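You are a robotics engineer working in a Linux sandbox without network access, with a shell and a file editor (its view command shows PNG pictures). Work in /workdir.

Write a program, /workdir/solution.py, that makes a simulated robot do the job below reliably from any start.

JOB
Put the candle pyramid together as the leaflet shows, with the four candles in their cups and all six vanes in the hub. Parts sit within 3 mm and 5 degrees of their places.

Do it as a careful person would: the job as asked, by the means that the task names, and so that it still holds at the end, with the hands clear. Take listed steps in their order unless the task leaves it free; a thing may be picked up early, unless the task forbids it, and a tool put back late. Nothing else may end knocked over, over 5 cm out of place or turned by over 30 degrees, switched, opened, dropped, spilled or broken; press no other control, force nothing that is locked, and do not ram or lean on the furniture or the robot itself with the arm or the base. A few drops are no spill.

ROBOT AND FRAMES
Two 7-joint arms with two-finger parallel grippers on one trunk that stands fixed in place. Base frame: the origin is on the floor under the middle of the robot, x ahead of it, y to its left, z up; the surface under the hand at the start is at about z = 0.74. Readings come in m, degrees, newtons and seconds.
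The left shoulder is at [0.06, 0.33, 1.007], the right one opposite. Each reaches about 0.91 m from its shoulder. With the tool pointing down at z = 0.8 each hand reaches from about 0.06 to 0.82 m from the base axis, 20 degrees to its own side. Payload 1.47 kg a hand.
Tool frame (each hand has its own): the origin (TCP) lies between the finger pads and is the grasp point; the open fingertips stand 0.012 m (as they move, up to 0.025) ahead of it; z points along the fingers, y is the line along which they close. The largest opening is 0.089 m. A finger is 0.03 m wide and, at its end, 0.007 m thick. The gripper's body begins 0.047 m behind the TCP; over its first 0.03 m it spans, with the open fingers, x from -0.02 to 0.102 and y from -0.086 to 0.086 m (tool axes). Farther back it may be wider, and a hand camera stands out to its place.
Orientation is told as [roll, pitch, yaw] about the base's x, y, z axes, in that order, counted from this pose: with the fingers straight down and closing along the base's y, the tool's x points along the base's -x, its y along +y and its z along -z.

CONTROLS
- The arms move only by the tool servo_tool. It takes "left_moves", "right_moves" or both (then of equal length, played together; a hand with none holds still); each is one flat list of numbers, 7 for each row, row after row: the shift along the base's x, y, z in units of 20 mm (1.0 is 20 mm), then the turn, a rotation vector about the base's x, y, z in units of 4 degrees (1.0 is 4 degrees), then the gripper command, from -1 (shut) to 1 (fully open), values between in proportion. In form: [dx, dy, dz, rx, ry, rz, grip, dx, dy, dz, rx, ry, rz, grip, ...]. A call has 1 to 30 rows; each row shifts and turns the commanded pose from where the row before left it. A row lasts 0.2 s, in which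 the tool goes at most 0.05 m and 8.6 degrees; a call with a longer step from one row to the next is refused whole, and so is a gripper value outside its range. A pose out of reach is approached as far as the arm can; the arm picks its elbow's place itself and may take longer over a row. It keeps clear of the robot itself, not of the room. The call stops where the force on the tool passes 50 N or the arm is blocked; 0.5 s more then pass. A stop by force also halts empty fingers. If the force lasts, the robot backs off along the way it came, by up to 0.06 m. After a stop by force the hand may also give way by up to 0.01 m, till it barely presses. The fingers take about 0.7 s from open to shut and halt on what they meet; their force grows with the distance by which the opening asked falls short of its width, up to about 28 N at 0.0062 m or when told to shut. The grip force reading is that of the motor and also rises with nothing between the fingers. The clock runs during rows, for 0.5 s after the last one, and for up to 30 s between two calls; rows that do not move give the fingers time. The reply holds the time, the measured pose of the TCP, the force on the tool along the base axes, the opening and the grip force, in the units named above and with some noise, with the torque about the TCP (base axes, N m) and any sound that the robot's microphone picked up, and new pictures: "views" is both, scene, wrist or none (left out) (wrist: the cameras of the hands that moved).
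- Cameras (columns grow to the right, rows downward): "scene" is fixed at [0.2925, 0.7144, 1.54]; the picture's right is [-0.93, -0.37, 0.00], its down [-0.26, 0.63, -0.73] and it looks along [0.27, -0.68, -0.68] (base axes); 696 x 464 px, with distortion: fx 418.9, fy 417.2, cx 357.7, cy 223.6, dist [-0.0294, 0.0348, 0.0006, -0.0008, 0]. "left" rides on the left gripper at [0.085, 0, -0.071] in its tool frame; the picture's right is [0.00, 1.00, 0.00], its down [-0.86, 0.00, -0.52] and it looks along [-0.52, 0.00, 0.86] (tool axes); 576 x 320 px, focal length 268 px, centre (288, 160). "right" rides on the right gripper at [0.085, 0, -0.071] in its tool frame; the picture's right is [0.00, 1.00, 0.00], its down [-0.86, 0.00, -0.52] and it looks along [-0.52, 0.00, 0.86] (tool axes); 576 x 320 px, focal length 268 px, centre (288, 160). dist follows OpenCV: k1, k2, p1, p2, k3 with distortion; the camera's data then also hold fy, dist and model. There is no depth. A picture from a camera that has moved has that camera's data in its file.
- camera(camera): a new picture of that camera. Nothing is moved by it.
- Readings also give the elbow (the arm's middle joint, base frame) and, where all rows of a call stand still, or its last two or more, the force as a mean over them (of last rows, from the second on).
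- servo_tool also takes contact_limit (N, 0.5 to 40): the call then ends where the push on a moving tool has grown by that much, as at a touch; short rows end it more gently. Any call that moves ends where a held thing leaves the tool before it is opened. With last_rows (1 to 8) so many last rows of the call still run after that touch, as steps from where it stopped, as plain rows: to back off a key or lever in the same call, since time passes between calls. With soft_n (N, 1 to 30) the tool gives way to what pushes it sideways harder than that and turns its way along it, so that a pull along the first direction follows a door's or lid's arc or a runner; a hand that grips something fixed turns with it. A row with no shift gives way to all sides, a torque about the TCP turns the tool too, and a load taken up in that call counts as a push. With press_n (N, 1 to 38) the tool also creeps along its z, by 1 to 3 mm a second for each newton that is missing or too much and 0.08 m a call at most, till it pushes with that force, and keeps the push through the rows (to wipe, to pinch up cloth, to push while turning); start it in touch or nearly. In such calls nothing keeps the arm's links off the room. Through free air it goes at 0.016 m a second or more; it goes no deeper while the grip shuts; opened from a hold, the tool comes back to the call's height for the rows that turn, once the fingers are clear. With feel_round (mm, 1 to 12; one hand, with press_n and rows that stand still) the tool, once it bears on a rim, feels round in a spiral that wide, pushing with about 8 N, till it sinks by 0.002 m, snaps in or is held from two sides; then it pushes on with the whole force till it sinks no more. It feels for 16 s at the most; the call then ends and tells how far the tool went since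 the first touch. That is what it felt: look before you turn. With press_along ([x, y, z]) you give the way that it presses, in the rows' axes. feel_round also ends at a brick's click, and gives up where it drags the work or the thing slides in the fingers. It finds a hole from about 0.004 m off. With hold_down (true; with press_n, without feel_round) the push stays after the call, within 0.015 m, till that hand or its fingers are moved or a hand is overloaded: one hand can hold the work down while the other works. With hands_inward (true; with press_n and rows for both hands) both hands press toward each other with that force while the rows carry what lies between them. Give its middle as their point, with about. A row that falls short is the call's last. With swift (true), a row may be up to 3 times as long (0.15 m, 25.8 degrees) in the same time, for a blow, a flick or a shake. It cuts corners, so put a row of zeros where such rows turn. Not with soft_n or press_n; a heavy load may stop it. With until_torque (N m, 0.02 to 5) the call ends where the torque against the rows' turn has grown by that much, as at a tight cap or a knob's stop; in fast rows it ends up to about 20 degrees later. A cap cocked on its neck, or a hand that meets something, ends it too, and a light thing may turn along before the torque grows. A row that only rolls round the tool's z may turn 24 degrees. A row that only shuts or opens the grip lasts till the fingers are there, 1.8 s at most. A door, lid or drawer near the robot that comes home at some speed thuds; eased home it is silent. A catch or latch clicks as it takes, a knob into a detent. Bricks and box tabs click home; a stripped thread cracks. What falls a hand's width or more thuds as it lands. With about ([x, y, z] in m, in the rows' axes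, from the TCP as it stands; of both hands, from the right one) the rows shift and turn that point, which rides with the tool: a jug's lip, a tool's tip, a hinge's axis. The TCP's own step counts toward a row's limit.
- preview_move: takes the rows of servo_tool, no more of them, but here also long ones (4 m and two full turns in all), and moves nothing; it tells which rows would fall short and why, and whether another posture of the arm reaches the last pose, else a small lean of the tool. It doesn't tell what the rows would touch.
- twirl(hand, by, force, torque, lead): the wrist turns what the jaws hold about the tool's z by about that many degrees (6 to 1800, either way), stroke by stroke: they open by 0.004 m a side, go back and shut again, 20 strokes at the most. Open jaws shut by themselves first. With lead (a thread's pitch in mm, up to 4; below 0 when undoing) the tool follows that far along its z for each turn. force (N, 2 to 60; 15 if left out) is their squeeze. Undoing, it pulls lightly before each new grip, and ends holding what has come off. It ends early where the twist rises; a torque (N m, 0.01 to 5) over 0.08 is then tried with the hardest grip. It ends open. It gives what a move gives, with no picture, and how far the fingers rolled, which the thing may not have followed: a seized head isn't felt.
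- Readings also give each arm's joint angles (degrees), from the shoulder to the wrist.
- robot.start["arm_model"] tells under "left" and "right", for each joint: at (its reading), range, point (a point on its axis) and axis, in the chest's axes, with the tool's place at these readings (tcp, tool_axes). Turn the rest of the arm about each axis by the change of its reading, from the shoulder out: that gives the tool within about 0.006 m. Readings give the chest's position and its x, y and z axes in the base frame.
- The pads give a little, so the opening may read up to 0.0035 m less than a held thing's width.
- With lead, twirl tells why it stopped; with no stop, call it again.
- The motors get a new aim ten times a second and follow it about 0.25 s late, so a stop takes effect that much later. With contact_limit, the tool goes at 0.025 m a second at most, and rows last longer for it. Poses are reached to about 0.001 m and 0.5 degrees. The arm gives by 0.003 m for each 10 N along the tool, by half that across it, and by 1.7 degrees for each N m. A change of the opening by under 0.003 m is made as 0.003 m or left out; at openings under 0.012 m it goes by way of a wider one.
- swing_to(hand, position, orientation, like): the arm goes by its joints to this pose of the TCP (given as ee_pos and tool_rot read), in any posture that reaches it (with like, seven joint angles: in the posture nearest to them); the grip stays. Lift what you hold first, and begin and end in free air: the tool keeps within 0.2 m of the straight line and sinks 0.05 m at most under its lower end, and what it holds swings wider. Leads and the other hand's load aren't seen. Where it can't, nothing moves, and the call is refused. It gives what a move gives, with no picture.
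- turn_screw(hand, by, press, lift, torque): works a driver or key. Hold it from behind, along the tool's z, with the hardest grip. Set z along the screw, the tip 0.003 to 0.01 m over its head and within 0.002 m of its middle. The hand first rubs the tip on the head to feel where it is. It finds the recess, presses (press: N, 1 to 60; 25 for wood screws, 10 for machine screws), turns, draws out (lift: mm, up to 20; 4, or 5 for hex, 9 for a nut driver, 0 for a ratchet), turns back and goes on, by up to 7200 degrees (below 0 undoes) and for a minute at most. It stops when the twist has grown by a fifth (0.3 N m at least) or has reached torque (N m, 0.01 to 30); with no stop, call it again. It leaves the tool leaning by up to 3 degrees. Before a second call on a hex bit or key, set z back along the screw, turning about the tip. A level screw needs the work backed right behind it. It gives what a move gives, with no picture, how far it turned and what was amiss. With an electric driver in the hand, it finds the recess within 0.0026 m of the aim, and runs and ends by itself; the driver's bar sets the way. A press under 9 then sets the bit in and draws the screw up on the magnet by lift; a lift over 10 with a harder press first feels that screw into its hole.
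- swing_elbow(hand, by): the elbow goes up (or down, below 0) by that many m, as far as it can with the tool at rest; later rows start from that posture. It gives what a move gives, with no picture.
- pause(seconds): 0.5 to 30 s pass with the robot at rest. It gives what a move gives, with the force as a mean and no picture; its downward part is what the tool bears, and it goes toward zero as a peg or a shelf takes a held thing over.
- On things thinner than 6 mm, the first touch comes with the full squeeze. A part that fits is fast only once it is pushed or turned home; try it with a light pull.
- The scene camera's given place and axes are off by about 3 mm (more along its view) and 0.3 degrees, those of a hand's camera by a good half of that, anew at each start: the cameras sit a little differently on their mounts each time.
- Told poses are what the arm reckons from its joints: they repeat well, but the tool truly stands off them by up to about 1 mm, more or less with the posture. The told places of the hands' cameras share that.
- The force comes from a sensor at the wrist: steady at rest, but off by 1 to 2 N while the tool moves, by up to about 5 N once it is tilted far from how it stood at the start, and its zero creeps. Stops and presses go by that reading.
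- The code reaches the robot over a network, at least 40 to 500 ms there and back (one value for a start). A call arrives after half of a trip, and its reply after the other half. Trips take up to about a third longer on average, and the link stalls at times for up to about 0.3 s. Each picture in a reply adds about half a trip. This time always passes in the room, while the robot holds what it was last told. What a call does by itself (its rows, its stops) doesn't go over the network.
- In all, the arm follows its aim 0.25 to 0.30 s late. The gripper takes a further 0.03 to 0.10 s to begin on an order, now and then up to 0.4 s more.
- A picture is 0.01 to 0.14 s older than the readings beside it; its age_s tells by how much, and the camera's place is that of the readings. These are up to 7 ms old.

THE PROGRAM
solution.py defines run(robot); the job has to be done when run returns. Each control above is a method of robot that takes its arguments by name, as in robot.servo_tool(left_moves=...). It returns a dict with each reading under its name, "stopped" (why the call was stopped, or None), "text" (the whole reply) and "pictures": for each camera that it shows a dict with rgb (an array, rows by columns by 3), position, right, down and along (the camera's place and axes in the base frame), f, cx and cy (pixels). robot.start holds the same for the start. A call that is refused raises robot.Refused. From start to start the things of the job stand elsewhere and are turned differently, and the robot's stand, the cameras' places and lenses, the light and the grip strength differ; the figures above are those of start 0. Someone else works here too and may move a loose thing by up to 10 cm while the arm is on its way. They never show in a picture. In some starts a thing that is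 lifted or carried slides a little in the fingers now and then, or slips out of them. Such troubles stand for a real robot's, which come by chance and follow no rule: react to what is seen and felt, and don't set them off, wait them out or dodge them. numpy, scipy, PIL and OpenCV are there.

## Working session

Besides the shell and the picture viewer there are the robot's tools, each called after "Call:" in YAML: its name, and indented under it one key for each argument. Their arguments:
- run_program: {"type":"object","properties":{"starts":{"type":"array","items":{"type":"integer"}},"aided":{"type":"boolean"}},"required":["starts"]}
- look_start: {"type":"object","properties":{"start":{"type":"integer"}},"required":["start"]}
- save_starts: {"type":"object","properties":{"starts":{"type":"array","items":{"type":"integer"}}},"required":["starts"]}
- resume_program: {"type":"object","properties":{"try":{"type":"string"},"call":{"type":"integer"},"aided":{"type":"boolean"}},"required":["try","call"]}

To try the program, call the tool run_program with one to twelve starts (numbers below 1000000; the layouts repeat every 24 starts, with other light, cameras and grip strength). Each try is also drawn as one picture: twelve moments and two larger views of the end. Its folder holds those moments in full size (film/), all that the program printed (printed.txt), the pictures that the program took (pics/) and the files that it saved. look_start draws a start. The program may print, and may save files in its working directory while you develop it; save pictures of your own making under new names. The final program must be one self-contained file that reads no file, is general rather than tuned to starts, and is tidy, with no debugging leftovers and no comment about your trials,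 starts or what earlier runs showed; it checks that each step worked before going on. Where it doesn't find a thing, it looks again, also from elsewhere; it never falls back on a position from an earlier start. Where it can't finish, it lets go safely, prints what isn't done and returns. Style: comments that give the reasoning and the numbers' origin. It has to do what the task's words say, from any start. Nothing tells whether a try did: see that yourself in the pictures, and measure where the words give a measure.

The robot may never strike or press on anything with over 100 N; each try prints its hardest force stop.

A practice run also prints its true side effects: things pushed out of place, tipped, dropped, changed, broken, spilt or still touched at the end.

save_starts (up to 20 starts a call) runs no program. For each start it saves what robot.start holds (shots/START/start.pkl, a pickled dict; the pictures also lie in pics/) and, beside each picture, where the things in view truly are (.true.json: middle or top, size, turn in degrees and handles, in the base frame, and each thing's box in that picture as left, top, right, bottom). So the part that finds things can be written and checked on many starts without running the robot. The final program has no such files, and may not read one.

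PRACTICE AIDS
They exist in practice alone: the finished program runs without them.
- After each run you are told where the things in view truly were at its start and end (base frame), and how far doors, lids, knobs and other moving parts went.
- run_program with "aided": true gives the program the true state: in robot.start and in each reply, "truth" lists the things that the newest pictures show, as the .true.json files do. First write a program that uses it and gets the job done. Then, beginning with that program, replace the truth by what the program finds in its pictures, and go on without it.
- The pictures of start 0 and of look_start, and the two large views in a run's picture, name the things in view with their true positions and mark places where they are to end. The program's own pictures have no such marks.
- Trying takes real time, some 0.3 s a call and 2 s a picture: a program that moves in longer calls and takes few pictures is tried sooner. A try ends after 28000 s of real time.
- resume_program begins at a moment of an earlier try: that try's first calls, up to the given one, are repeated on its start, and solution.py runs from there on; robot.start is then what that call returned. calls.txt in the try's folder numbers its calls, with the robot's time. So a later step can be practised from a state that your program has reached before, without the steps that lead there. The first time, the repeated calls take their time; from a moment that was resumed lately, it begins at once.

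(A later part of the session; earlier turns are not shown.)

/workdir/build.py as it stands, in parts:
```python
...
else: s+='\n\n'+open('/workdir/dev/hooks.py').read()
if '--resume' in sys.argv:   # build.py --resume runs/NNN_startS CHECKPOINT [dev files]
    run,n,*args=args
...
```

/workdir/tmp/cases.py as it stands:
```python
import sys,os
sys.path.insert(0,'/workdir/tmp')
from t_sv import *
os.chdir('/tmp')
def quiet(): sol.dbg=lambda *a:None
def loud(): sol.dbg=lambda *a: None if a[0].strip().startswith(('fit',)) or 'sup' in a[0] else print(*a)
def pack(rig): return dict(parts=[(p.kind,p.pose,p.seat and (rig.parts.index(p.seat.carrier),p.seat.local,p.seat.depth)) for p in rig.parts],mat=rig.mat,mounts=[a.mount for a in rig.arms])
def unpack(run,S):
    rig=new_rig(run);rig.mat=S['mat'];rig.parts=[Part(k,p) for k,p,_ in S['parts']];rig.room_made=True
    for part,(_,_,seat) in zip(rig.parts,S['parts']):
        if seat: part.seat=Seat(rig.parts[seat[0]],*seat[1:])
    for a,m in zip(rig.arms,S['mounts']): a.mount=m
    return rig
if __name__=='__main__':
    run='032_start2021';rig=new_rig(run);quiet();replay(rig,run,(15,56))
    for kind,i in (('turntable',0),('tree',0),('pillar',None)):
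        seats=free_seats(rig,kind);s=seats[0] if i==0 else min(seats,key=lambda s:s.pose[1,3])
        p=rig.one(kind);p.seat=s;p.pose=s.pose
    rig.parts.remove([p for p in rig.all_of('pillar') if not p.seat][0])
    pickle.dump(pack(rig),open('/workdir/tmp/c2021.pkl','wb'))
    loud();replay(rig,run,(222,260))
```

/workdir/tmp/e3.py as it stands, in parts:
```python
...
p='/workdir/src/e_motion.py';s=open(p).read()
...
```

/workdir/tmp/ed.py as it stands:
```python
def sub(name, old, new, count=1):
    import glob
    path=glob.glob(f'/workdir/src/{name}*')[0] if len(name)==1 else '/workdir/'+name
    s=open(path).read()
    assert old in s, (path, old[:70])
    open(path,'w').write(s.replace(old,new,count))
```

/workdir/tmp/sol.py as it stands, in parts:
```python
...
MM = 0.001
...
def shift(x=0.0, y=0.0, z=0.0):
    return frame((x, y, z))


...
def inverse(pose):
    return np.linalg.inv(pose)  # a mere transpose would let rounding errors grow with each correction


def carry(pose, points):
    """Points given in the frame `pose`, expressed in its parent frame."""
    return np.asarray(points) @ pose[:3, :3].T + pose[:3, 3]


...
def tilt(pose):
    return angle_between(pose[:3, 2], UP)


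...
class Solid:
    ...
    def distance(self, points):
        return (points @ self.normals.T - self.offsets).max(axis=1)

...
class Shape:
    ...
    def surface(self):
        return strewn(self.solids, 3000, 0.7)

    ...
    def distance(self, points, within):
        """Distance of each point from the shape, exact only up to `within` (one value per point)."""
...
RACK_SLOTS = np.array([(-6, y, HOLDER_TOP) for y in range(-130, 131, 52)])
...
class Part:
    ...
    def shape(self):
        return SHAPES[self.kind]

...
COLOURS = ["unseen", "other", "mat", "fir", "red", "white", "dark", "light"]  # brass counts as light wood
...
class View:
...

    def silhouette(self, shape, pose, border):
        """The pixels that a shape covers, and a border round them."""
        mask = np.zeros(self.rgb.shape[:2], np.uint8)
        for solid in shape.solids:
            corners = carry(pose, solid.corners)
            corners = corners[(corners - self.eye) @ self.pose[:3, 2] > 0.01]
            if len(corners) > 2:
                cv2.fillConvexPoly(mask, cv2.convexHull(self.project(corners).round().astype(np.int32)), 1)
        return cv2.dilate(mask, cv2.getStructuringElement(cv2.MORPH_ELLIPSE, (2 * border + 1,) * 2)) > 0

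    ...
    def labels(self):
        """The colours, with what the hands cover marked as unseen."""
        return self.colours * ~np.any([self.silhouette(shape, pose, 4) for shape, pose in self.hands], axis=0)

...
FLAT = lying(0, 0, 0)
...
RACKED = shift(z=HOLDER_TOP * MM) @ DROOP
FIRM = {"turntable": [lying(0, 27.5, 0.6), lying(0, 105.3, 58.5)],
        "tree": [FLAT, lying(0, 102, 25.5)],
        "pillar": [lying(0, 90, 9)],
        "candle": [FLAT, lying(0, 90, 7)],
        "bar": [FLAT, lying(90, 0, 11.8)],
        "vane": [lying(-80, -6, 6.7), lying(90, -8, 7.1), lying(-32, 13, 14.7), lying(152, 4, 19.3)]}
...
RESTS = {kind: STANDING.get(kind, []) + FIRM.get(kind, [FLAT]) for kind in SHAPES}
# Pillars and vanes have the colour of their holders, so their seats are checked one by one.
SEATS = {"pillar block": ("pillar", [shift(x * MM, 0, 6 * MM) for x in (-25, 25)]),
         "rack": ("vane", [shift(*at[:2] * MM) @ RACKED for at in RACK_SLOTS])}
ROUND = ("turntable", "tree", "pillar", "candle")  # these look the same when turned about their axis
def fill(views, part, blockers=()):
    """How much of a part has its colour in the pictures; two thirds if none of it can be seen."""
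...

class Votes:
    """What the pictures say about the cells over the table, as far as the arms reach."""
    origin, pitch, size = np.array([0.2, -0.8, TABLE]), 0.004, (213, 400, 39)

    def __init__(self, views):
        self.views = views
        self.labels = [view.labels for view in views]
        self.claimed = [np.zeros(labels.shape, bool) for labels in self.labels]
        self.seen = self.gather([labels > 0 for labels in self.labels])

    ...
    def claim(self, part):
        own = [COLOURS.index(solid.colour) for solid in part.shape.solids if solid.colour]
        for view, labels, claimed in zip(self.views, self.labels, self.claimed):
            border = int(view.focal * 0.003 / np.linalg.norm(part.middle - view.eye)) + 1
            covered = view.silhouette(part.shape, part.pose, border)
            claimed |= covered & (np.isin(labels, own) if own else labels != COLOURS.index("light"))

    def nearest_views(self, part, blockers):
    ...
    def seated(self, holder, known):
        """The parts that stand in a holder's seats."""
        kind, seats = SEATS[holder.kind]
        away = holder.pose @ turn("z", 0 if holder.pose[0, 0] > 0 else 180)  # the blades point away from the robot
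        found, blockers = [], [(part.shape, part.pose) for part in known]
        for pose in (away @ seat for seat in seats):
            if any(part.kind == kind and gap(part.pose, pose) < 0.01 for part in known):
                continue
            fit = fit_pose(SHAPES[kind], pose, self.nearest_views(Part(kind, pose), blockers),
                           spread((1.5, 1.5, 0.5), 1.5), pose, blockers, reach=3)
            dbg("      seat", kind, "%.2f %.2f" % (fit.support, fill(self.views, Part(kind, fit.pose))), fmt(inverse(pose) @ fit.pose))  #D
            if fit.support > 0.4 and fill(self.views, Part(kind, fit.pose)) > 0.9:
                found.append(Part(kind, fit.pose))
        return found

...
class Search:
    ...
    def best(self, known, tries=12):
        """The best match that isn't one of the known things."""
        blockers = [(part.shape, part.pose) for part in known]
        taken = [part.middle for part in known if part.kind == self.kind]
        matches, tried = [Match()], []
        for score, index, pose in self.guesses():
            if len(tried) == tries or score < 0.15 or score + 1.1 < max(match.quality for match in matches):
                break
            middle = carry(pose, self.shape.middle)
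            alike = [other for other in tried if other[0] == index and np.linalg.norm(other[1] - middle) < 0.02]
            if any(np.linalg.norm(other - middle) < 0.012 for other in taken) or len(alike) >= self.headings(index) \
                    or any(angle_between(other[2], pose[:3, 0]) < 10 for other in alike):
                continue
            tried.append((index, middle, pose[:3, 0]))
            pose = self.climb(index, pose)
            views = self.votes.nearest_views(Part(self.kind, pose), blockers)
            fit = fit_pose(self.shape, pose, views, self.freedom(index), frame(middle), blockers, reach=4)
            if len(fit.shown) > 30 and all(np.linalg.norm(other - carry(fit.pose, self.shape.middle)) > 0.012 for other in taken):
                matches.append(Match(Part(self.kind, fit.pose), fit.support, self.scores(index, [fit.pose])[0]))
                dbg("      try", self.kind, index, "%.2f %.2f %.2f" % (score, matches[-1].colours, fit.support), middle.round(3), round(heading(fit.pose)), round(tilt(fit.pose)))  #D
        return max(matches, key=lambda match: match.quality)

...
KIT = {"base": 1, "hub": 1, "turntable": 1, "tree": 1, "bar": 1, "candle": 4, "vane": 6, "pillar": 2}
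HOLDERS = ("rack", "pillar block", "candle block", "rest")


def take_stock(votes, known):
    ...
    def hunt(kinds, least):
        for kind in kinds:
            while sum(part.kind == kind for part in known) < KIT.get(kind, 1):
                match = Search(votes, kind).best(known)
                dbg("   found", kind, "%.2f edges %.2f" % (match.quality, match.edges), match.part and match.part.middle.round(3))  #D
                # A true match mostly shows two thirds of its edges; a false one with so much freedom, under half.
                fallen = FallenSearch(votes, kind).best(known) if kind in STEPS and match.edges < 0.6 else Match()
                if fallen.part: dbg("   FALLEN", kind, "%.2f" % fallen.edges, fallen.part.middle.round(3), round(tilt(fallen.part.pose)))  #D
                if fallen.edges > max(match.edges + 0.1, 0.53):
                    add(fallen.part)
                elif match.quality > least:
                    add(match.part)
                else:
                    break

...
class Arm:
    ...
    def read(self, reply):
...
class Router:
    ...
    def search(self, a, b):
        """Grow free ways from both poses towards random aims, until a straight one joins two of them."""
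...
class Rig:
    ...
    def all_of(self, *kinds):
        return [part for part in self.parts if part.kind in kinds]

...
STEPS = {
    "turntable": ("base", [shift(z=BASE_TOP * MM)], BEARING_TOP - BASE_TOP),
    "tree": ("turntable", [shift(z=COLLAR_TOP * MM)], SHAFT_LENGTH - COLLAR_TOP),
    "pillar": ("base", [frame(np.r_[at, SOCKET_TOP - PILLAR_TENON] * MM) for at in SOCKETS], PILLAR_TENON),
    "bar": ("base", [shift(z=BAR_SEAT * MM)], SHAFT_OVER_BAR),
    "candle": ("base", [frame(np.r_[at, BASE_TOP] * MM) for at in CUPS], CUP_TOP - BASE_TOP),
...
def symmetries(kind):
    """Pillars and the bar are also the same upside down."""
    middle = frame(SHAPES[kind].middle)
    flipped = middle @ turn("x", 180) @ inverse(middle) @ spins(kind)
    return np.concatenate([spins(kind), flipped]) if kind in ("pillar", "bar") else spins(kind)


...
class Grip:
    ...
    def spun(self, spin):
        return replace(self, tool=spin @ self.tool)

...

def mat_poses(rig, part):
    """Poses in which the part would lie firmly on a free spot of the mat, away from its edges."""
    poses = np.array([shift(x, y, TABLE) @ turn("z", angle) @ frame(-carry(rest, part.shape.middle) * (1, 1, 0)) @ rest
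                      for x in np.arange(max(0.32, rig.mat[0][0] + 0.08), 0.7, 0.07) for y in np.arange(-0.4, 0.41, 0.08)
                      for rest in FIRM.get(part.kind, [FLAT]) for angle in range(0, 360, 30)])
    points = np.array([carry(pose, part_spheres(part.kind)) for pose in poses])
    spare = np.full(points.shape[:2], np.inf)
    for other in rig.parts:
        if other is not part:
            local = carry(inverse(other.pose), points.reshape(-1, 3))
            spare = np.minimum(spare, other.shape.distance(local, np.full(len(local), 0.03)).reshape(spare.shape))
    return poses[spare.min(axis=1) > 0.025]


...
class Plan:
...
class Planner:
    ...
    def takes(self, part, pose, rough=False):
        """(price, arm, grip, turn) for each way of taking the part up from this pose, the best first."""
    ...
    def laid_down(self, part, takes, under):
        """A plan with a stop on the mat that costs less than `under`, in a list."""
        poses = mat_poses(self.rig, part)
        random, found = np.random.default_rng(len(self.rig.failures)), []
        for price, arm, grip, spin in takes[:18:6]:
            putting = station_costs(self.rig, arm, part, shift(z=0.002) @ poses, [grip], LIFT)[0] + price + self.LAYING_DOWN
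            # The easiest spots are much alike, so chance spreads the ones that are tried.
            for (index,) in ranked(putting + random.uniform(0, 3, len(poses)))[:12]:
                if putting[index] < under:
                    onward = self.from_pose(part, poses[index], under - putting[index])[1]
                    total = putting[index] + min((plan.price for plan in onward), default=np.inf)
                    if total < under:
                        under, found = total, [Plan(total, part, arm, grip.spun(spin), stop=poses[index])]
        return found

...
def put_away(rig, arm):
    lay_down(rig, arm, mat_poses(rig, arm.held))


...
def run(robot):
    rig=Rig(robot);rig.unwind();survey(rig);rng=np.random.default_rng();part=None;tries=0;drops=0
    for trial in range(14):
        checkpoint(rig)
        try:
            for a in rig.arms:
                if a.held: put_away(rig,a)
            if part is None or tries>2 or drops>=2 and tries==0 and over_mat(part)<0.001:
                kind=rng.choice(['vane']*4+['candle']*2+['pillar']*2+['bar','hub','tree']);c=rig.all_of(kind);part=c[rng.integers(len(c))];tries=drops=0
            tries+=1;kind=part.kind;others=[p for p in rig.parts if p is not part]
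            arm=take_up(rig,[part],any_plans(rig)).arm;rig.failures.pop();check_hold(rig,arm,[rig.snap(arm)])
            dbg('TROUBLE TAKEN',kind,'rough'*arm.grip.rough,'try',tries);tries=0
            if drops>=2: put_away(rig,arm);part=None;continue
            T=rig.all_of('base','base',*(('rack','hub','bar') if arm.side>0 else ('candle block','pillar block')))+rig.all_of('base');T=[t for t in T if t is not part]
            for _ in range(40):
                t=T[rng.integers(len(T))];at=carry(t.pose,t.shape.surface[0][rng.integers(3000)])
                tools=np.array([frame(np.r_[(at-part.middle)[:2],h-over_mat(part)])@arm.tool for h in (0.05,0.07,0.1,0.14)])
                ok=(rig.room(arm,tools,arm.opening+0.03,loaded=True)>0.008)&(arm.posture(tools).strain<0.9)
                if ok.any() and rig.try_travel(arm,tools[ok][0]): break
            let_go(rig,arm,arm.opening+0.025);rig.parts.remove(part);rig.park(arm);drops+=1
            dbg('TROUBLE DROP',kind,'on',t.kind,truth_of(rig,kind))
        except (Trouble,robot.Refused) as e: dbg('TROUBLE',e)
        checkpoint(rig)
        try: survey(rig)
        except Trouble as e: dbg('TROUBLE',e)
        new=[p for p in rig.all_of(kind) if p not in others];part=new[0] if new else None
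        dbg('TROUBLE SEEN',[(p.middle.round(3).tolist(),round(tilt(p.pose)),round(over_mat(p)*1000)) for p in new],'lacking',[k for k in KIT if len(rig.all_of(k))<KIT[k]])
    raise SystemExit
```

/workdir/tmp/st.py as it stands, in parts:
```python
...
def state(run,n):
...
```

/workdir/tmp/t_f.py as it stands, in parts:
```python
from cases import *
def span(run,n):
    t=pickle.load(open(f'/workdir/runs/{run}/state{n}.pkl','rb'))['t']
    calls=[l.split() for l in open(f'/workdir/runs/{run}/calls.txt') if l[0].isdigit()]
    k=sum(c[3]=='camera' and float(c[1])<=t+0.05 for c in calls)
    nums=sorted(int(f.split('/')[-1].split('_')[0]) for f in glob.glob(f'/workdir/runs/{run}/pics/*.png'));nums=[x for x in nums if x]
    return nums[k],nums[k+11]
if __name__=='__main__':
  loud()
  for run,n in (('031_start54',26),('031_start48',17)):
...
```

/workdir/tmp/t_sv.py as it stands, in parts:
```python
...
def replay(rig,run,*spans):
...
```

Call:
run_program:
  starts: [56,57,58,59,60,61]
  aided: true

```text
start 56: the program ran to its end; ended at 772 s after 525 calls; force stops 0; side effects: pyramid tree is still touched; picture: runs/035_start56/film.png
truly, at the start (base frame, m): pyramid base middle [0.655, -0.048, 0.764], turned -85.0 degrees; turntable middle [0.906, -0.214, 0.848], turned 31.0 degrees; wooden fir tree middle [0.521, -0.252, 0.777], turned -177.0 degrees; pillar middle [0.708, -0.407, 0.825], turned -67.0 degrees; pillar middle [0.727, -0.453, 0.825], turned -67.0 degrees; bridge bar middle [0.38, 0.132, 0.747], turned 90.0 degrees; candle middle [0.517, -0.326, 0.781], turned -93.0 degrees; candle middle [0.563, -0.328, 0.781], turned -93.0 degrees; candle middle [0.515, -0.371, 0.781], turned -93.0 degrees; candle middle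 [0.561, -0.374, 0.781], turned -93.0 degrees; vane hub middle [0.615, 0.166, 0.765], turned -101.0 degrees; vane middle [0.789, 0.407, 0.753], turned -101.0 degrees; vane middle [0.622, 0.358, 0.753], turned -40.0 degrees; vane middle [0.773, 0.271, 0.763], turned 0.0 degrees; vane middle [0.773, 0.219, 0.763], turned 0.0 degrees; vane middle [0.773, 0.167, 0.763], turned 0.0 degrees
truly, at the end (base frame, m): pyramid base middle [0.655, -0.048, 0.764], turned -85.0 degrees; turntable middle [0.906, -0.214, 0.848], turned 31.0 degrees; wooden fir tree middle [0.336, 0.552, 1.083], turned -46.0 degrees; pillar middle [0.708, -0.407, 0.825], turned -67.0 degrees; pillar middle [0.727, -0.453, 0.825], turned -67.0 degrees; bridge bar middle [0.38, 0.132, 0.747], turned 90.0 degrees; candle middle [0.517, -0.325, 0.781], turned -93.0 degrees; candle middle [0.563, -0.328, 0.781], turned -93.0 degrees; candle middle [0.519, -0.368, 0.781], turned -91.0 degrees; candle middle [0.561, -0.374, 0.781], turned -93.0 degrees; vane hub middle [0.615, 0.166, 0.765], turned -101.0 degrees; vane middle [0.789, 0.407, 0.753], turned -101.0 degrees; vane middle [0.622, 0.358, 0.753], turned -40.0 degrees; vane middle [0.773, 0.271, 0.763], turned 0.0 degrees; vane middle [0.65, 0.234, 0.752], turned -27.0 degrees; vane middle [0.772, 0.167, 0.763], turned 0.0 degrees

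start 57: the program ran to its end; ended at 1202 s after 817 calls; force stops 0; side effects: none; picture: runs/035_start57/film.png
truly, at the start (base frame, m): pyramid base middle [0.654, -0.008, 0.764], turned -98.0 degrees; turntable middle [0.715, -0.214, 0.854], turned -92.0 degrees; wooden fir tree middle [0.577, -0.396, 0.777], turned -104.0 degrees; pillar middle [0.86, -0.277, 0.825], turned -80.0 degrees; pillar middle [0.869, -0.326, 0.825], turned -80.0 degrees; bridge bar middle [0.498, 0.318, 0.747], turned -177.0 degrees; candle middle [0.434, -0.189, 0.781], turned -62.0 degrees; candle middle [0.475, -0.168, 0.781], turned -62.0 degrees; candle middle [0.455, -0.23, 0.781], turned -62.0 degrees; candle middle [0.496, -0.209, 0.781], turned -62.0 degrees; vane hub middle [0.517, 0.192, 0.765], turned 123.0 degrees; vane middle [0.773, 0.425, 0.763], turned 0.0 degrees; vane middle [0.625, 0.498, 0.753], turned 170.0 degrees; vane middle [0.583, 0.381, 0.753], turned -177.0 degrees; vane middle [0.773, 0.269, 0.763], turned 0.0 degrees; vane middle [0.773, 0.217, 0.763], turned 0.0 degrees
truly, at the end (base frame, m): pyramid base middle [0.653, -0.008, 0.764], turned -98.0 degrees; turntable middle [0.715, -0.214, 0.854], turned -92.0 degrees; wooden fir tree middle [0.292, -0.246, 0.757], turned -151.0 degrees; pillar middle [0.86, -0.277, 0.825], turned -80.0 degrees; pillar middle [0.869, -0.326, 0.825], turned -80.0 degrees; bridge bar middle [0.662, 0.199, 0.76], turned 136.0 degrees; candle middle [0.67, 0.4, 0.775], turned 147.0 degrees; candle middle [0.475, -0.168, 0.781], turned -62.0 degrees; candle middle [0.455, -0.23, 0.781], turned -62.0 degrees; candle middle [0.496, -0.209, 0.781], turned -62.0 degrees; vane hub middle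 [0.319, -0.081, 0.765], turned 60.0 degrees; vane middle [0.773, 0.424, 0.763], turned 0.0 degrees; vane middle [0.624, 0.498, 0.753], turned 170.0 degrees; vane middle [0.583, 0.381, 0.753], turned -177.0 degrees; vane middle [0.773, 0.269, 0.763], turned 0.0 degrees; vane middle [0.773, 0.217, 0.763], turned 0.0 degrees

start 58: the program ran to its end; ended at 1724 s after 1222 calls; force stops 0; side effects: none; picture: runs/035_start58/film.png
truly, at the start (base frame, m): pyramid base middle [0.627, -0.099, 0.764], turned -87.0 degrees; turntable middle [0.89, -0.262, 0.848], turned -73.0 degrees; wooden fir tree middle [0.394, -0.446, 0.777], turned -119.0 degrees; pillar middle [0.721, -0.47, 0.825], turned -111.0 degrees; pillar middle [0.703, -0.517, 0.825], turned -111.0 degrees; bridge bar middle [0.498, 0.125, 0.747], turned -86.0 degrees; candle middle [0.508, -0.335, 0.781], turned -97.0 degrees; candle middle [0.553, -0.341, 0.781], turned -97.0 degrees; candle middle [0.502, -0.381, 0.781], turned -97.0 degrees; candle middle [0.547, -0.387, 0.781], turned -97.0 degrees; vane hub middle [0.392, 0.037, 0.765], turned -104.0 degrees; vane middle [0.765, 0.325, 0.763], turned 1.0 degrees; vane middle [0.766, 0.273, 0.763], turned 1.0 degrees; vane middle [0.778, 0.439, 0.753], turned 56.0 degrees; vane middle [0.767, 0.169, 0.763], turned 1.0 degrees; vane middle [0.545, 0.316, 0.753], turned 71.0 degrees
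truly, at the end (base frame, m): pyramid base middle [0.627, -0.099, 0.764], turned -87.0 degrees; turntable middle [0.89, -0.262, 0.848], turned -73.0 degrees; wooden fir tree middle [0.503, -0.331, 0.797], turned -115.0 degrees; pillar middle [0.603, -0.06, 0.791], turned 155.0 degrees; pillar middle [0.703, -0.517, 0.825], turned -111.0 degrees; bridge bar middle [0.571, -0.014, 0.771], turned -67.0 degrees; candle middle [0.426, 0.17, 0.747], turned -82.0 degrees; candle middle [0.553, -0.341, 0.781], turned -98.0 degrees; candle middle [0.502, -0.381, 0.781], turned -98.0 degrees; vane hub middle [0.392, 0.037, 0.765], turned -104.0 degrees; vane middle [0.583, -0.125, 0.775], turned -13.0 degrees; vane middle [0.765, 0.273, 0.763], turned 1.0 degrees; vane middle [0.768, 0.443, 0.753], turned 48.0 degrees; vane middle [0.767, 0.169, 0.763], turned 1.0 degrees; vane middle [0.545, 0.316, 0.753], turned 71.0 degrees; vane middle [0.594, -0.047, 0.79], turned 101.0 degrees

start 59: the program ran to its end; ended at 1378 s after 1122 calls; force stops 0; side effects: none; picture: runs/035_start59/film.png
truly, at the start (base frame, m): pyramid base middle [0.544, 0.008, 0.764], turned -90.0 degrees; turntable middle [0.698, -0.216, 0.854], turned -106.0 degrees; wooden fir tree middle [0.445, -0.163, 0.777], turned -43.0 degrees; pillar middle [0.776, -0.337, 0.825], turned -111.0 degrees; pillar middle [0.758, -0.384, 0.825], turned -111.0 degrees; bridge bar middle [0.441, 0.31, 0.747], turned 76.0 degrees; candle middle [0.539, -0.329, 0.781], turned -87.0 degrees; candle middle [0.585, -0.326, 0.781], turned -87.0 degrees; candle middle [0.542, -0.375, 0.781], turned -87.0 degrees; candle middle [0.588, -0.372, 0.781], turned -87.0 degrees; vane hub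 middle [0.584, 0.344, 0.765], turned 1.0 degrees; vane middle [0.688, 0.511, 0.753], turned -45.0 degrees; vane middle [0.723, 0.373, 0.763], turned 0.0 degrees; vane middle [0.723, 0.321, 0.763], turned 0.0 degrees; vane middle [0.723, 0.269, 0.763], turned 0.0 degrees; vane middle [0.723, 0.217, 0.763], turned 0.0 degrees
truly, at the end (base frame, m): pyramid base middle [0.544, 0.008, 0.764], turned -90.0 degrees; turntable middle [0.698, -0.216, 0.854], turned -106.0 degrees; wooden fir tree middle [0.444, -0.164, 0.777], turned -42.0 degrees; pillar middle [0.776, -0.337, 0.825], turned -111.0 degrees; pillar middle [0.536, 0.045, 0.773], turned 58.0 degrees; bridge bar middle [0.698, 0.308, 0.786], turned 71.0 degrees; candle middle [0.539, -0.329, 0.781], turned -87.0 degrees; candle middle [0.585, -0.326, 0.781], turned -87.0 degrees; candle middle [0.542, -0.375, 0.781], turned -87.0 degrees; candle middle [0.698, 0.371, 0.783], turned -38.0 degrees; vane hub middle [0.537, -0.018, 0.806], turned -3.0 degrees; vane middle [0.688, 0.511, 0.753], turned -45.0 degrees; vane middle [0.723, 0.373, 0.763], turned 0.0 degrees; vane middle [0.723, 0.321, 0.763], turned 0.0 degrees; vane middle [0.723, 0.269, 0.765], turned 0.0 degrees; vane middle [0.723, 0.217, 0.763], turned 0.0 degrees

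start 60: the program ran to its end; ended at 925 s after 681 calls; force stops 0; side effects: pyramid candle2 is still touched; picture: runs/035_start60/film.png
truly, at the start (base frame, m): pyramid base middle [0.544, -0.011, 0.764], turned -93.0 degrees; turntable middle [0.672, -0.221, 0.854], turned -80.0 degrees; wooden fir tree middle [0.571, -0.343, 0.777], turned 92.0 degrees; pillar middle [0.676, -0.36, 0.825], turned -62.0 degrees; pillar middle [0.7, -0.404, 0.825], turned -62.0 degrees; bridge bar middle [0.379, 0.278, 0.747], turned 141.0 degrees; candle middle [0.448, -0.167, 0.781], turned -125.0 degrees; candle middle [0.486, -0.193, 0.781], turned -125.0 degrees; candle middle [0.422, -0.204, 0.781], turned -125.0 degrees; candle middle [0.46, -0.231, 0.781], turned -125.0 degrees; vane hub middle [0.567, 0.176, 0.765], turned -83.0 degrees; vane middle [0.848, 0.527, 0.753], turned 12.0 degrees; vane middle [0.525, 0.497, 0.753], turned 91.0 degrees; vane middle [0.578, 0.366, 0.753], turned 69.0 degrees; vane middle [0.723, 0.269, 0.763], turned 0.0 degrees; vane middle [0.736, -0.085, 0.753], turned -120.0 degrees
truly, at the end (base frame, m): pyramid base middle [0.544, -0.011, 0.764], turned -93.0 degrees; turntable middle [0.672, -0.221, 0.854], turned -80.0 degrees; wooden fir tree middle [0.571, -0.343, 0.777], turned 92.0 degrees; pillar middle [0.676, -0.36, 0.825], turned -62.0 degrees; pillar middle [0.7, -0.404, 0.825], turned -62.0 degrees; bridge bar middle [0.381, 0.282, 0.747], turned 142.0 degrees; candle middle [0.448, -0.167, 0.781], turned -125.0 degrees; candle middle [0.486, -0.193, 0.781], turned -125.0 degrees; candle middle [0.29, 0.512, 1.104], turned -176.0 degrees; candle middle [0.46, -0.231, 0.781], turned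 -125.0 degrees; vane hub middle [0.375, 0.247, 0.775], turned -71.0 degrees; vane middle [0.848, 0.527, 0.753], turned 12.0 degrees; vane middle [0.603, 0.243, 0.752], turned 146.0 degrees; vane middle [0.578, 0.366, 0.753], turned 69.0 degrees; vane middle [0.723, 0.27, 0.764], turned 0.0 degrees; vane middle [0.736, -0.085, 0.753], turned -120.0 degrees

start 61: the program ran to its end; ended at 1154 s after 901 calls; force stops 0; side effects: none; picture: runs/035_start61/film.png
truly, at the start (base frame, m): pyramid base middle [0.642, -0.007, 0.764], turned -92.0 degrees; turntable middle [0.454, -0.282, 0.848], turned -104.0 degrees; wooden fir tree middle [0.581, -0.177, 0.777], turned 156.0 degrees; pillar middle [0.734, -0.359, 0.825], turned -100.0 degrees; pillar middle [0.725, -0.408, 0.825], turned -100.0 degrees; bridge bar middle [0.547, 0.385, 0.747], turned -168.0 degrees; candle middle [0.59, -0.295, 0.781], turned -90.0 degrees; candle middle [0.636, -0.294, 0.781], turned -90.0 degrees; candle middle [0.59, -0.341, 0.781], turned -90.0 degrees; candle middle [0.636, -0.34, 0.781], turned -90.0 degrees; vane hub middle [0.54, 0.181, 0.765], turned -121.0 degrees; vane middle [0.831, 0.52, 0.753], turned 52.0 degrees; vane middle [0.768, 0.364, 0.763], turned 0.0 degrees; vane middle [0.768, 0.312, 0.763], turned 0.0 degrees; vane middle [0.683, 0.466, 0.753], turned -85.0 degrees; vane middle [0.767, 0.208, 0.763], turned 0.0 degrees
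truly, at the end (base frame, m): pyramid base middle [0.642, -0.007, 0.764], turned -92.0 degrees; turntable middle [0.242, -0.248, 0.838], turned -121.0 degrees; wooden fir tree middle [0.694, -0.294, 0.767], turned -84.0 degrees; pillar middle [0.658, -0.236, 0.768], turned 168.0 degrees; pillar middle [0.582, -0.311, 0.77], turned -44.0 degrees; bridge bar middle [0.721, -0.469, 0.747], turned 162.0 degrees; candle middle [0.597, -0.286, 0.781], turned -77.0 degrees; candle middle [0.639, -0.275, 0.781], turned -86.0 degrees; candle middle [0.598, -0.018, 0.771], turned -16.0 degrees; candle middle [0.656, -0.322, 0.781], turned -86.0 degrees; vane hub middle [0.541, 0.181, 0.765], turned -121.0 degrees; vane middle [0.831, 0.52, 0.753], turned 52.0 degrees; vane middle [0.768, 0.364, 0.763], turned 0.0 degrees; vane middle [0.768, 0.312, 0.763], turned 0.0 degrees; vane middle [0.683, 0.466, 0.753], turned -85.0 degrees; vane middle [0.767, 0.208, 0.763], turned 0.0 degrees
```

```bash
cd /workdir; for s in 56 57 58 59 60 61; do echo "== $s"; grep -n TROUBLE runs/035_start$s/log.txt | sed 's/TROUBLE //; s/lacking \[\]//; s/0\.\([0-9]\)/.\1/g; s/[][,]//g' | awk '{k=$0; sub(/^[0-9]+:/,"",k); if(!(k in S) || k ~ /TAKEN/) print; S[k]=1}' | cut -c1-130 | tr '\n' '|' ; echo; done
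```

```text
== 56
182:TAKEN vane  try 1|187:DROP vane on rack (.761 .086 .762 22)|262:SEEN (.762 .085 .762 22 0) |275:TAKEN vane  try 1|280:DROP vane on hub (.65 .234 .752 152)|346:SEEN (.65 .233 .753 153 0) |359:TAKEN tree  try 1|364:DROP tree on candle block (.401 -.44 .757 101)|433:SEEN (.4 -.441 .758 102 0) |446:TAKEN tree rough try 1|452:DROP tree on base (.675 -.088 .781 101)|544:SEEN (.675 -.09 .78 100 21) |558:TAKEN tree rough try 1|559:found no place to lay the tree down|611:SEEN (.335 .551 1.084 81 314) |817:SEEN (.336 .551 1.084 81 314) |
== 57
202:TAKEN bar  try 1|207:DROP bar on hub |276:SEEN (.574 .231 .747 0 0) |289:TAKEN bar  try 1|294:DROP bar on hub (.537 .281 .747 0)|366:SEEN (.537 .281 .747 0 0) |379:TAKEN bar  try 1|384:DROP bar on rack (.723 .444 .782 19)|475:SEEN (.722 .444 .782 162 17) |488:TAKEN bar  try 1|493:DROP bar on rack (.662 .199 .76 10)|586:SEEN (.661 .199 .759 173 0) |599:TAKEN candle  try 1|604:DROP candle on base (.535 -.096 .747 90)|667:SEEN (.534 -.097 .747 90 0) |684:TAKEN candle  try 1|690:DROP candle on base (.576 -.009 .771 90)|773:SEEN (.574 -.01 .771 91 24) |783:the candle has slipped out of the left hand|862:SEEN (.57 -.01 .772 91 24) |876:TAKEN candle  try 2|897:TAKEN hub  try 1|902:DROP hub on rack (.737 .367 .785 0)|990:SEEN (.737 .366 .785 1 19) |1003:TAKEN hub  try 1|1009:DROP hub on base (.712 .045 .801 17)|1094:SEEN (.711 .044 .802 17 24) |1107:TAKEN hub  try 1|1129:TAKEN tree  try 1|1134:DROP tree on base (.701 -.001 .781 101)|1225:SEEN (.701 -.001 .781 100 22) |1238:TAKEN tree rough try 1|1243:DROP tree on base (.626 -.013 .781 101)|1336:SEEN (.626 -.014 .779 100 20) |1349:TAKEN tree rough try 1|1358:the tree has rolled over where it was laid down|1451:SEEN (.293 -.247 .758 102 0) |
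== 58
187:TAKEN candle  try 1|192:DROP candle on base (.591 -.032 .799 0)|257:SEEN (.59 -.032 .784 0 6) |274:TAKEN candle  try 1|280:DROP candle on hub (.426 .17 .747 90)|345:SEEN (.419 .169 .747 90 0) |355:the bar has slipped out of the right hand|425:SEEN (.497 .127 .747 0 0) |438:TAKEN bar  try 2|443:DROP bar on hub (.355 .043 .769 180)|535:SEEN (.353 .043 .769 177 20) |548:TAKEN bar  try 1|553:DROP bar on base (.571 -.013 .77 166)|645:SEEN (.57 -.013 .769 167 0) |658:TAKEN vane  try 1|664:DROP vane on base (.587 -.126 .777 10)|851:SEEN  lacking 'vane'|864:TAKEN tree  try 1|869:DROP tree on candle block (.503 -.331 .797 0)|1111:SEEN (.5 -.334 .778 0 1) lacking 'vane'|1117:the tree isn't where it was seen|1360:SEEN (.505 -.326 .778 0 1) lacking 'vane'|1610:SEEN (.499 -.334 .778 0 0) lacking 'vane'|1861:SEEN (.504 -.334 .778 0 1) lacking 'vane'|1874:TAKEN pillar  try 1|1879:DROP pillar on pillar block (.663 -.545 .767 107)|2166:SEEN (.663 -.545 .767 73 0) lacking 'vane'|2179:TAKEN pillar  try 1|2184:DROP pillar on base (.603 -.06 .791 90)|2466:SEEN  lacking 'vane' 'pillar'|2479:TAKEN vane  try 1|2484:DROP vane on bar (.583 -.125 .775 64) (.594 -.047 .79 39)|2822:SEEN  lacking 'bar' 'vane' 'pillar'|2832:the vane has slipped out of the left hand|3179:SEEN (.768 .443 .754 78 0) lacking 'bar' 'vane' 'pillar'|
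== 59
198:TAKEN hub  try 1|203:DROP hub on base (.539 -.018 .806 25)|289:SEEN (.539 -.012 .775 177 10) |291:found no way to take up the hub|357:SEEN (.54 -.012 .775 177 10) |508:TAKEN pillar  try 1|513:DROP pillar on pillar block (.657 -.292 .749 90)|603:SEEN (.657 -.292 .749 90 0) |612:the right hand met something on its way to the pillar|677:SEEN (.657 -.291 .749 90 0) |690:TAKEN pillar rough try 2|695:DROP pillar on base (.536 .045 .773 90)|907:SEEN  lacking 'pillar'|920:TAKEN bar  try 1|925:DROP bar on hub (.582 .087 .792 29)|1160:SEEN (.581 .087 .791 29 0) lacking 'pillar'|1173:TAKEN bar  try 1|1178:DROP bar on rack (.698 .307 .786 1)|1404:SEEN (.698 .305 .747 0 -1) lacking 'pillar'|1621:SEEN (.539 -.012 .776 176 11) lacking 'pillar'|1833:SEEN (.539 -.012 .776 175 11) lacking 'pillar'|2052:SEEN (.54 -.012 .776 175 11) lacking 'pillar'|2065:TAKEN candle  try 1|2070:DROP candle on base (.473 -.113 .747 90)|2280:SEEN (.472 -.115 .747 90 0) lacking 'pillar'|2296:TAKEN candle  try 1|2301:DROP candle on rack (.698 .371 .783 97)|2550:SEEN (.698 .369 .784 97 34) lacking 'pillar'|
== 60
231:TAKEN vane  try 1|236:DROP vane on bar (.294 .332 .753 80)|328:SEEN (.293 .333 .749 78 -6) |341:TAKEN vane  try 1|346:DROP vane on hub (.603 .243 .752 152)|440:SEEN (.603 .244 .752 152 0) |453:TAKEN hub  try 1|458:DROP hub on base (.544 .106 .791 47)|551:SEEN (.543 .107 .791 48 0) |564:TAKEN hub  try 1|569:DROP hub on bar (.36 .255 .775 14)|662:SEEN (.36 .256 .776 14 0) |675:TAKEN hub  try 1|680:DROP hub on rack (.728 .338 .779 19)|777:SEEN (.728 .339 .779 20 0) |790:TAKEN hub  try 1|796:DROP hub on bar (.375 .247 .775 14)|886:SEEN (.375 .248 .775 14 0) |900:TAKEN candle  try 1|906:DROP candle on hub (.299 .201 .747 90)|979:SEEN (.296 .2 .747 90 0) |995:TAKEN candle  try 1|1000:DROP candle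 on rack (.679 .222 .768 90)|1080:SEEN (.677 .22 .768 91 21) |1093:TAKEN candle rough try 1|1094:found no place to lay the candle down|1152:SEEN (.286 .509 1.103 35 330) |1209:SEEN (.286 .509 1.104 35 330) |
== 61
178:TAKEN pillar  try 1|183:DROP pillar on base (.76 -.117 .749 90)|250:SEEN (.761 -.117 .749 90 0) |263:TAKEN pillar rough try 1|268:DROP pillar on candle block (.555 -.222 .749 90)|335:SEEN (.554 -.223 .749 90 0) |348:TAKEN candle  try 1|353:DROP candle on pillar block (.736 -.483 .747 90)|417:SEEN (.735 -.486 .747 90 0) |430:TAKEN candle rough try 1|436:DROP candle on base (.598 -.018 .771 90)|505:SEEN (.599 -.014 .778 0 0) |519:TAKEN tree  try 1|524:DROP tree on candle block (.638 -.464 .757 101)|600:SEEN (.638 -.464 .758 102 0) |613:TAKEN tree  try 1|618:DROP tree on candle block (.679 -.307 .768 81)|711:SEEN (.679 -.307 .769 81 0) |717:the candle isn't where it was seen|783:SEEN (.628 -.303 .783 1 5) |880:SEEN (.63 -.302 .783 1 6) (.598 -.021 .773 88 25) |953:SEEN (.63 -.301 .784 1 6) |966:TAKEN bar  try 1|971:DROP bar on hub (.532 .109 .752 90)|1044:SEEN (.531 .109 .752 90 0) |1057:TAKEN bar rough try 1|1063:DROP bar on pillar block (.721 -.469 .747 180)|1131:SEEN (.72 -.47 .747 0 0) |1144:TAKEN pillar  try 1|1149:DROP pillar on candle block (.648 -.279 .777 115)|1238:SEEN (.648 -.279 .777 64 0) |1249:the right hand didn't get hold of the pillar|1351:SEEN (.553 -.218 .749 90 0) (.657 -.242 .749 90 0) |1364:TAKEN pillar  try 2|1369:DROP pillar on candle block (.658 -.236 .768 107) (.582 -.311 .77 71)|1597:SEEN (.582 -.311 .769 71 0) lacking 'turntable'|
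```

```bash
cd /workdir && python3 - <<'EOF'
import sys,re; sys.path.insert(0,'tmp')
from ed import sub
sub('d','''        own = [COLOURS.index(solid.colour) for solid in part.shape.solids if solid.colour]
        for view, labels, claimed in zip(self.views, self.labels, self.claimed):
            border = int(view.focal * 0.003 / np.linalg.norm(part.middle - view.eye)) + 1
            covered = view.silhouette(part.shape, part.pose, border)
            claimed |= covered & (np.isin(labels, own) if own else labels != COLOURS.index("light"))
''','''        """Mark the pixels that a known thing accounts for. The leaflet has all colours but that of the vanes before it."""
        for colour in {solid.colour for solid in part.shape.solids} - {None} or [None]:
            solids = [solid for solid in part.shape.solids if solid.colour == colour]
            for view, labels, claimed in zip(self.views, self.labels, self.claimed):
                border = int(view.focal * 0.003 / np.linalg.norm(part.middle - view.eye)) + 1
                own = labels == COLOURS.index(colour) if colour else labels != COLOURS.index("light")
                claimed |= view.silhouette(solids, part.pose, border) & own
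''')
sub('c','''    def silhouette(self, shape, pose, border):
        """The pixels that a shape covers, and a border round them."""
        mask = np.zeros(self.rgb.shape[:2], np.uint8)
        for solid in shape.solids:''','''    def silhouette(self, solids, pose, border):
        """The pixels that these solids cover, and a border round them."""
        mask = np.zeros(self.rgb.shape[:2], np.uint8)
        for solid in solids:''')
sub('c','self.silhouette(shape, pose, 4)','self.silhouette(shape.solids, pose, 4)')
EOF
python3 build.py; cat > tmp/t_aw.py <<'EOF'
from t_f import *
import re
def cases(run):
    n=0
    for i,l in enumerate(open(f'/workdir/runs/{run}/log.txt')):
        if l.startswith('CHECKPOINT'): n=int(l.split()[1])
        if 'TROUBLE DROP' in l: yield i+1,n+1,l.split()[2],eval(l[l.index('['):])
if __name__=='__main__':
  for a in sys.argv[1:]:
    if a[0]=='-': continue
    s,*lines=a.split(':');run=s if '_' in s else '035_start'+s
    for line,n,kind,tr in cases(run):
        if lines and str(line) not in lines: continue
        log=[];sol.dbg=lambda *a: log.append(' '.join(map(str,a)))
        rig=state(run,n);old=list(rig.parts);sp=span(run,n);replay(rig,run,sp)
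        new=[p for p in rig.all_of(kind) if p not in old]
        err=min([np.linalg.norm(p.middle-t[0])*1000 for p in new for t in tr[-1:]],default=999)
        print(s,line,kind,'err %.0f'%err,*([sp,tr] if err>4 else []),flush=True)
        if '-v' in sys.argv or err>4: print('\n'.join(l for l in log if re.match(r'\s*(found|FALLEN|GONE'+('|fallen' if '-v' in sys.argv else '')+') '+kind+' [^b]',l)))
EOF
python3 tmp/t_aw.py 58:192:664:869:2184 61:436 > tmp/n1.txt & python3 tmp/t_aw.py 59:203:695:1178 > tmp/n2.txt; wait; cat tmp/n1.txt tmp/n2.txt
```

```text
58 192 candle err 15 (81, 124) [([0.591, -0.032, 0.799], 0)]
   found candle 1.60 edges 0.94 [ 0.59  -0.032  0.784]
58 664 vane err 1
58 869 tree err 20 (514, 552) [([0.503, -0.331, 0.797], 0)]
   found tree 0.99 edges 0.30 [ 0.498 -0.333  0.778]
   FALLEN tree 0.40 [ 0.502 -0.336  0.791] 1
58 2184 pillar err 1
61 436 candle err 18 (281, 320) [([0.598, -0.018, 0.771], 90)]
   found candle 1.34 edges 0.75 [ 0.601 -0.005  0.784]
59 203 hub err 32 (85, 126) [([0.539, -0.018, 0.806], 25)]
   found hub 0.77 edges 0.36 [ 0.53  -0.016  0.766]
   FALLEN hub 0.63 [ 0.539 -0.012  0.775] 177
59 695 pillar err 1
59 1178 bar err 39 (622, 660) [([0.698, 0.307, 0.786], 1)]
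   found bar 1.18 edges 0.65 [0.698 0.305 0.747]
```

```bash
cd /workdir && python3 - <<'EOF'
import sys,re; sys.path.insert(0,'tmp')
from ed import sub
sub('d','''HOLDERS = ("rack", "pillar block", "candle block", "rest")
''','')
sub('d','''# Pillars and vanes have the colour''','''HOLDERS = {"rack": "vane", "pillar block": "pillar", "candle block": "candle", "rest": "turntable"}
# Pillars and vanes have the colour''')
sub('d','''SEATS = {"pillar block": ("pillar", [shift(x * MM, 0, 6 * MM) for x in (-25, 25)]),
         "rack": ("vane", [shift(*at[:2] * MM) @ RACKED for at in RACK_SLOTS])}''','''SEATS = {"pillar block": [shift(x * MM, 0, 6 * MM) for x in (-25, 25)],
         "rack": [shift(*at[:2] * MM) @ RACKED for at in RACK_SLOTS]}''')
sub('d','kind, seats = SEATS[holder.kind]','kind, seats = HOLDERS[holder.kind], SEATS[holder.kind]')
sub('d','''class Votes:
''','''def clashes(part, known):
    """Whether a find is a known thing over again, or a part sunk into one that has no hole for it."""
    points = carry(part.pose, part.shape.surface[0][:200])
    for other in known:
        if other.kind == part.kind and np.linalg.norm(other.middle - part.middle) < 0.012:
            return True
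        in_hole = tilt(part.pose) < 25 and {**HOLDERS, "hub": "vane"}.get(other.kind) == part.kind
        depths = -other.shape.solids[0].distance(carry(inverse(other.pose), points))
        if part.kind in STEPS and other.kind != "leaflet" and not in_hole and np.mean(depths > 0.003) > 0.08:
            return True
    return False


class Votes:
''')
sub('d','''            if len(fit.shown) > 30 and all(np.linalg.norm(other - carry(fit.pose, self.shape.middle)) > 0.012 for other in taken):''','''            if len(fit.shown) > 30 and not clashes(Part(self.kind, fit.pose), known):''')
sub('d','''        taken = [part.middle for part in known if part.kind == self.kind]
        main =''','''        main =''')
sub('d','''fill(views, part, blockers) > 0.7 \\
                    and all(np.linalg.norm(other - part.middle) > 0.012 for other in taken):''','''fill(views, part, blockers) > 0.7 and not clashes(part, known):''')
sub('d','max(match.edges + 0.1, 0.53)','max(1.15 * match.edges, 0.53 * least)')
sub('f','''def mat_poses(rig, part):
    """Poses in which the part would lie firmly on a free spot of the mat, away from its edges."""
''','''def mat_poses(rig, part, grip):
    """Poses in which the part would lie firmly on a free spot of the mat, away from its
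    edges. Of those that look the same, the one is taken that has the hand uppermost."""
    rests = [min(rest @ symmetries(part.kind), key=lambda pose: (pose @ grip.tool)[2, 2]) for rest in FIRM.get(part.kind, [FLAT])]
''')
sub('f','for rest in FIRM.get(part.kind, [FLAT]) for angle in','for rest in rests for angle in')
sub('f','''        poses = mat_poses(self.rig, part)
        random, found = np.random.default_rng(len(self.rig.failures)), []
        for price, arm, grip, spin in takes[:18:6]:
''','''        random, found = np.random.default_rng(len(self.rig.failures)), []
        for price, arm, grip, spin in takes[:18:6]:
            grip = grip.spun(spin)
            poses = mat_poses(self.rig, part, grip)
''')
sub('f','[Plan(total, part, arm, grip.spun(spin), stop=poses[index])]','[Plan(total, part, arm, grip, stop=poses[index])]')
sub('h','mat_poses(rig, arm.held)','mat_poses(rig, arm.held, arm.grip_now)')
EOF
python3 build.py; python3 tmp/t_aw.py 56 58 61 > tmp/n1.txt 2>&1 & python3 tmp/t_aw.py 57 59 60 > tmp/n2.txt 2>&1; wait; cat tmp/n1.txt tmp/n2.txt | tr '\n' '|'
```

```text
56 187 vane err 1|56 280 vane err 1|56 364 tree err 2|56 452 tree err 2|58 192 candle err 7 (81, 124) [([0.591, -0.032, 0.799], 0)]|   found candle 0.00 edges 0.00 None|   FALLEN candle 0.93 [ 0.59  -0.032  0.792] 179|58 280 candle err 1|58 443 bar err 7 (279, 317) [([0.355, 0.043, 0.769], 180)]|   found bar 1.06 edges 0.43 [0.346 0.044 0.747]|   FALLEN bar 0.71 [0.352 0.042 0.763] 6|58 553 bar err 0|58 664 vane err 1|58 869 tree err 8 (514, 552) [([0.503, -0.331, 0.797], 0)]|   found tree 0.99 edges 0.30 [ 0.498 -0.333  0.778]|   FALLEN tree 0.40 [ 0.502 -0.336  0.791] 1|58 1879 pillar err 0|58 2184 pillar err 1|   (wants another look)|58 2484 vane err 21 (1100, 1137) [([0.583, -0.125,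 0.775], 64), ([0.594, -0.047, 0.79], 39)]|   found vane 1.53 edges 0.72 [ 0.583 -0.125  0.775]|   found vane 1.11 edges 0.37 [ 0.607 -0.034  0.78 ]|   FALLEN vane 0.42 [ 0.593 -0.058  0.795] 155|61 183 pillar err 1|61 268 pillar err 1|61 353 candle err 3|61 436 candle err 4 (281, 320) [([0.598, -0.018, 0.771], 90)]|   found candle 0.41 edges 0.29 [ 0.493 -0.284  0.778]|   FALLEN candle 0.95 [ 0.596 -0.02   0.768] 93|61 524 tree err 1|61 618 tree err 1|61 971 bar err 1|61 1063 bar err 1|61 1149 pillar err 0|   (wants another look)|61 1369 pillar err 1|57 207 bar err 999 (82, 124) []|   found bar 1.74 edges 0.86 [0.574 0.231 0.747]|57 294 bar err 0|57 384 bar err 1|57 493 bar err 1|57 604 candle err 2|57 690 candle err 2|57 902 hub err 1|57 1009 hub err 1|57 1134 tree err 0|57 1243 tree err 2|59 203 hub err 32 (85, 126) [([0.539, -0.018, 0.806], 25)]|   found hub 0.00 edges 0.00 None|   FALLEN hub 0.63 [ 0.539 -0.012  0.775] 177|59 513 pillar err 1|59 695 pillar err 1|59 925 bar err 1|59 1178 bar err 1|59 2070 candle err 2|59 2301 candle err 2|60 236 vane err 6 (81, 123) [([0.294, 0.332, 0.753], 80)]|   found vane 1.45 edges 0.62 [0.292 0.332 0.748]|60 346 vane err 1|60 458 hub err 1|60 569 hub err 1|60 680 hub err 1|60 796 hub err 1|60 906 candle err 3|60 1000 candle err 3|
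```

```bash
cd /workdir && python3 tmp/t_aw.py 59:203 58:443 -v | grep -v "fallen bar 0.[0-6]" | head -36; grep -h "candle " runs/031*/log.txt | grep -o "tilt [0-9.]*/1[5-8][0-9].*" | sort | uniq -c | head -5; python3 - <<'EOF'
import glob,re
fs=[]
for f in sorted(glob.glob('/workdir/runs/03[15]*/log.txt')):
    L=open(f).read().splitlines()
    for i,l in enumerate(L):
        if l.startswith('take candle'):
            m=re.search(r'tilt ([\d.]+)/([\d.]+)',L[i+2])
            if m and float(m.group(2))>30: print(f[14:25],L[i+1].split()[1],L[i+2][17:36],L[i+2][L[i+2].index('T'):]); fs.append(f[:-7]+'fit%03d.jpg'%int(L[i+1].split()[1]))
open('/workdir/tmp/fs.txt','w').write(' '.join(fs))
EOF
```

```text
59 203 hub err 32 (85, 126) [([0.539, -0.018, 0.806], 25)]
   found hub 0.00 edges 0.00 None
      fallen hub 0.71 0.26 965 [ 0.542 -0.006  0.787] -81 30
      fallen hub 0.85 0.54 454 [ 0.536 -0.014  0.776] -85 160
      fallen hub 0.81 0.54 454 [ 0.536 -0.014  0.775] 93 163
      fallen hub 0.72 0.26 966 [ 0.542 -0.006  0.787] 99 30
      fallen hub 0.72 0.28 945 [ 0.545 -0.009  0.792] -87 29
      fallen hub 0.82 0.54 429 [ 0.534 -0.013  0.777] -92 158
      fallen hub 0.84 0.59 372 [ 0.537 -0.012  0.775] 86 166
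      fallen hub 0.73 0.27 944 [ 0.545 -0.009  0.792] 93 29
      fallen hub 0.84 0.63 426 [ 0.539 -0.012  0.775] -150 178
      fallen hub 0.79 0.29 980 [ 0.539 -0.008  0.794] -151 12
      fallen hub 0.74 0.29 978 [ 0.539 -0.008  0.794] 30 12
      fallen hub 0.82 0.63 425 [ 0.539 -0.012  0.775] 32 177
      fallen hub 0.81 0.43 964 [ 0.545 -0.013  0.802] -126 25
      fallen hub 0.82 0.52 434 [ 0.533 -0.011  0.776] -117 155
      fallen hub 0.83 0.57 387 [ 0.536 -0.011  0.774] 60 161
      fallen hub 0.75 0.41 967 [ 0.545 -0.014  0.802] 54 25
   FALLEN hub 0.63 [ 0.539 -0.012  0.775] 177
58 443 bar err 7 (279, 317) [([0.355, 0.043, 0.769], 180)]
   found bar 1.06 edges 0.43 [0.346 0.044 0.747]
      fallen bar 0.90 0.64 727 [0.349 0.044 0.763] 92 22
      fallen bar 0.94 0.64 728 [0.349 0.044 0.763] 92 158
      fallen bar 0.90 0.64 727 [0.349 0.044 0.763] -88 158
      fallen bar 0.92 0.64 728 [0.349 0.044 0.763] -88 22
      fallen bar 0.96 0.71 733 [0.352 0.042 0.763] 95 6
      fallen bar 0.96 0.71 733 [0.352 0.042 0.763] 95 174
      fallen bar 0.97 0.71 733 [0.352 0.042 0.763] -85 174
      fallen bar 0.95 0.71 733 [0.352 0.042 0.763] -85 6
      fallen bar 0.97 0.66 588 [0.35  0.044 0.764] 92 159
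      fallen bar 0.91 0.66 588 [0.35  0.044 0.764] 92 21
      fallen bar 0.96 0.67 588 [0.35  0.044 0.764] -88 21
      fallen bar 0.96 0.66 588 [0.35  0.044 0.764] -88 159
      fallen bar 0.96 0.70 736 [0.351 0.042 0.762] 95 7
      fallen bar 0.96 0.70 736 [0.351 0.042 0.762] 95 173
      fallen bar 0.97 0.70 736 [0.351 0.042 0.762] -85 173
031_start51 75 sup 0.91 n 145 fill T [2.1, -0.2, 0.5] tilt 90.1/90.0
035_start57 106 sup 0.91 n 145 fill T [-0.2, 0.2, -0.2] tilt 90.1/90.0
035_start57 128 sup 0.94 n 141 fill T [-2.4, -1.5, -0.0] tilt 90.8/90.0
035_start57 148 sup 0.95 n 148 fill T [-2.0, -0.3, -0.3] tilt 90.7/90.0
035_start59 374 sup 0.88 n 123 fill T [-0.3, -1.1, 0.4] tilt 90.0/90.0
035_start60 149 sup 0.88 n 145 fill T [-0.7, -1.0, 0.7] tilt 90.2/90.0
035_start60 171 sup 0.90 n 147 fill T [-1.2, -2.4, -1.1] tilt 90.5/90.0
035_start61 67 sup 0.96 n 150 fill T [-0.4, -1.9, 0.1] tilt 90.0/90.0
```

```bash
cd /workdir && python3 - <<'EOF'
import cv2,numpy as np
ims=[]
for f in open('tmp/fs.txt').read().split():
    im=cv2.imread(f);m=(im[...,0].astype(int)+im[...,1]-2*im[...,2].astype(int)>90)&(im[...,0]>170)&(im[...,1]>170)
    v,u=np.median(np.argwhere(m),axis=0).astype(int)
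    ims.append(cv2.resize(cv2.copyMakeBorder(im,75,75,75,75,0)[v:v+150,u:u+150],None,fx=2,fy=2,interpolation=cv2.INTER_CUBIC))
cv2.imwrite('tmp/v.png',np.vstack([np.hstack(ims[:4]),np.hstack(ims[4:8])]))
EOF
```

```text
(no output)
```

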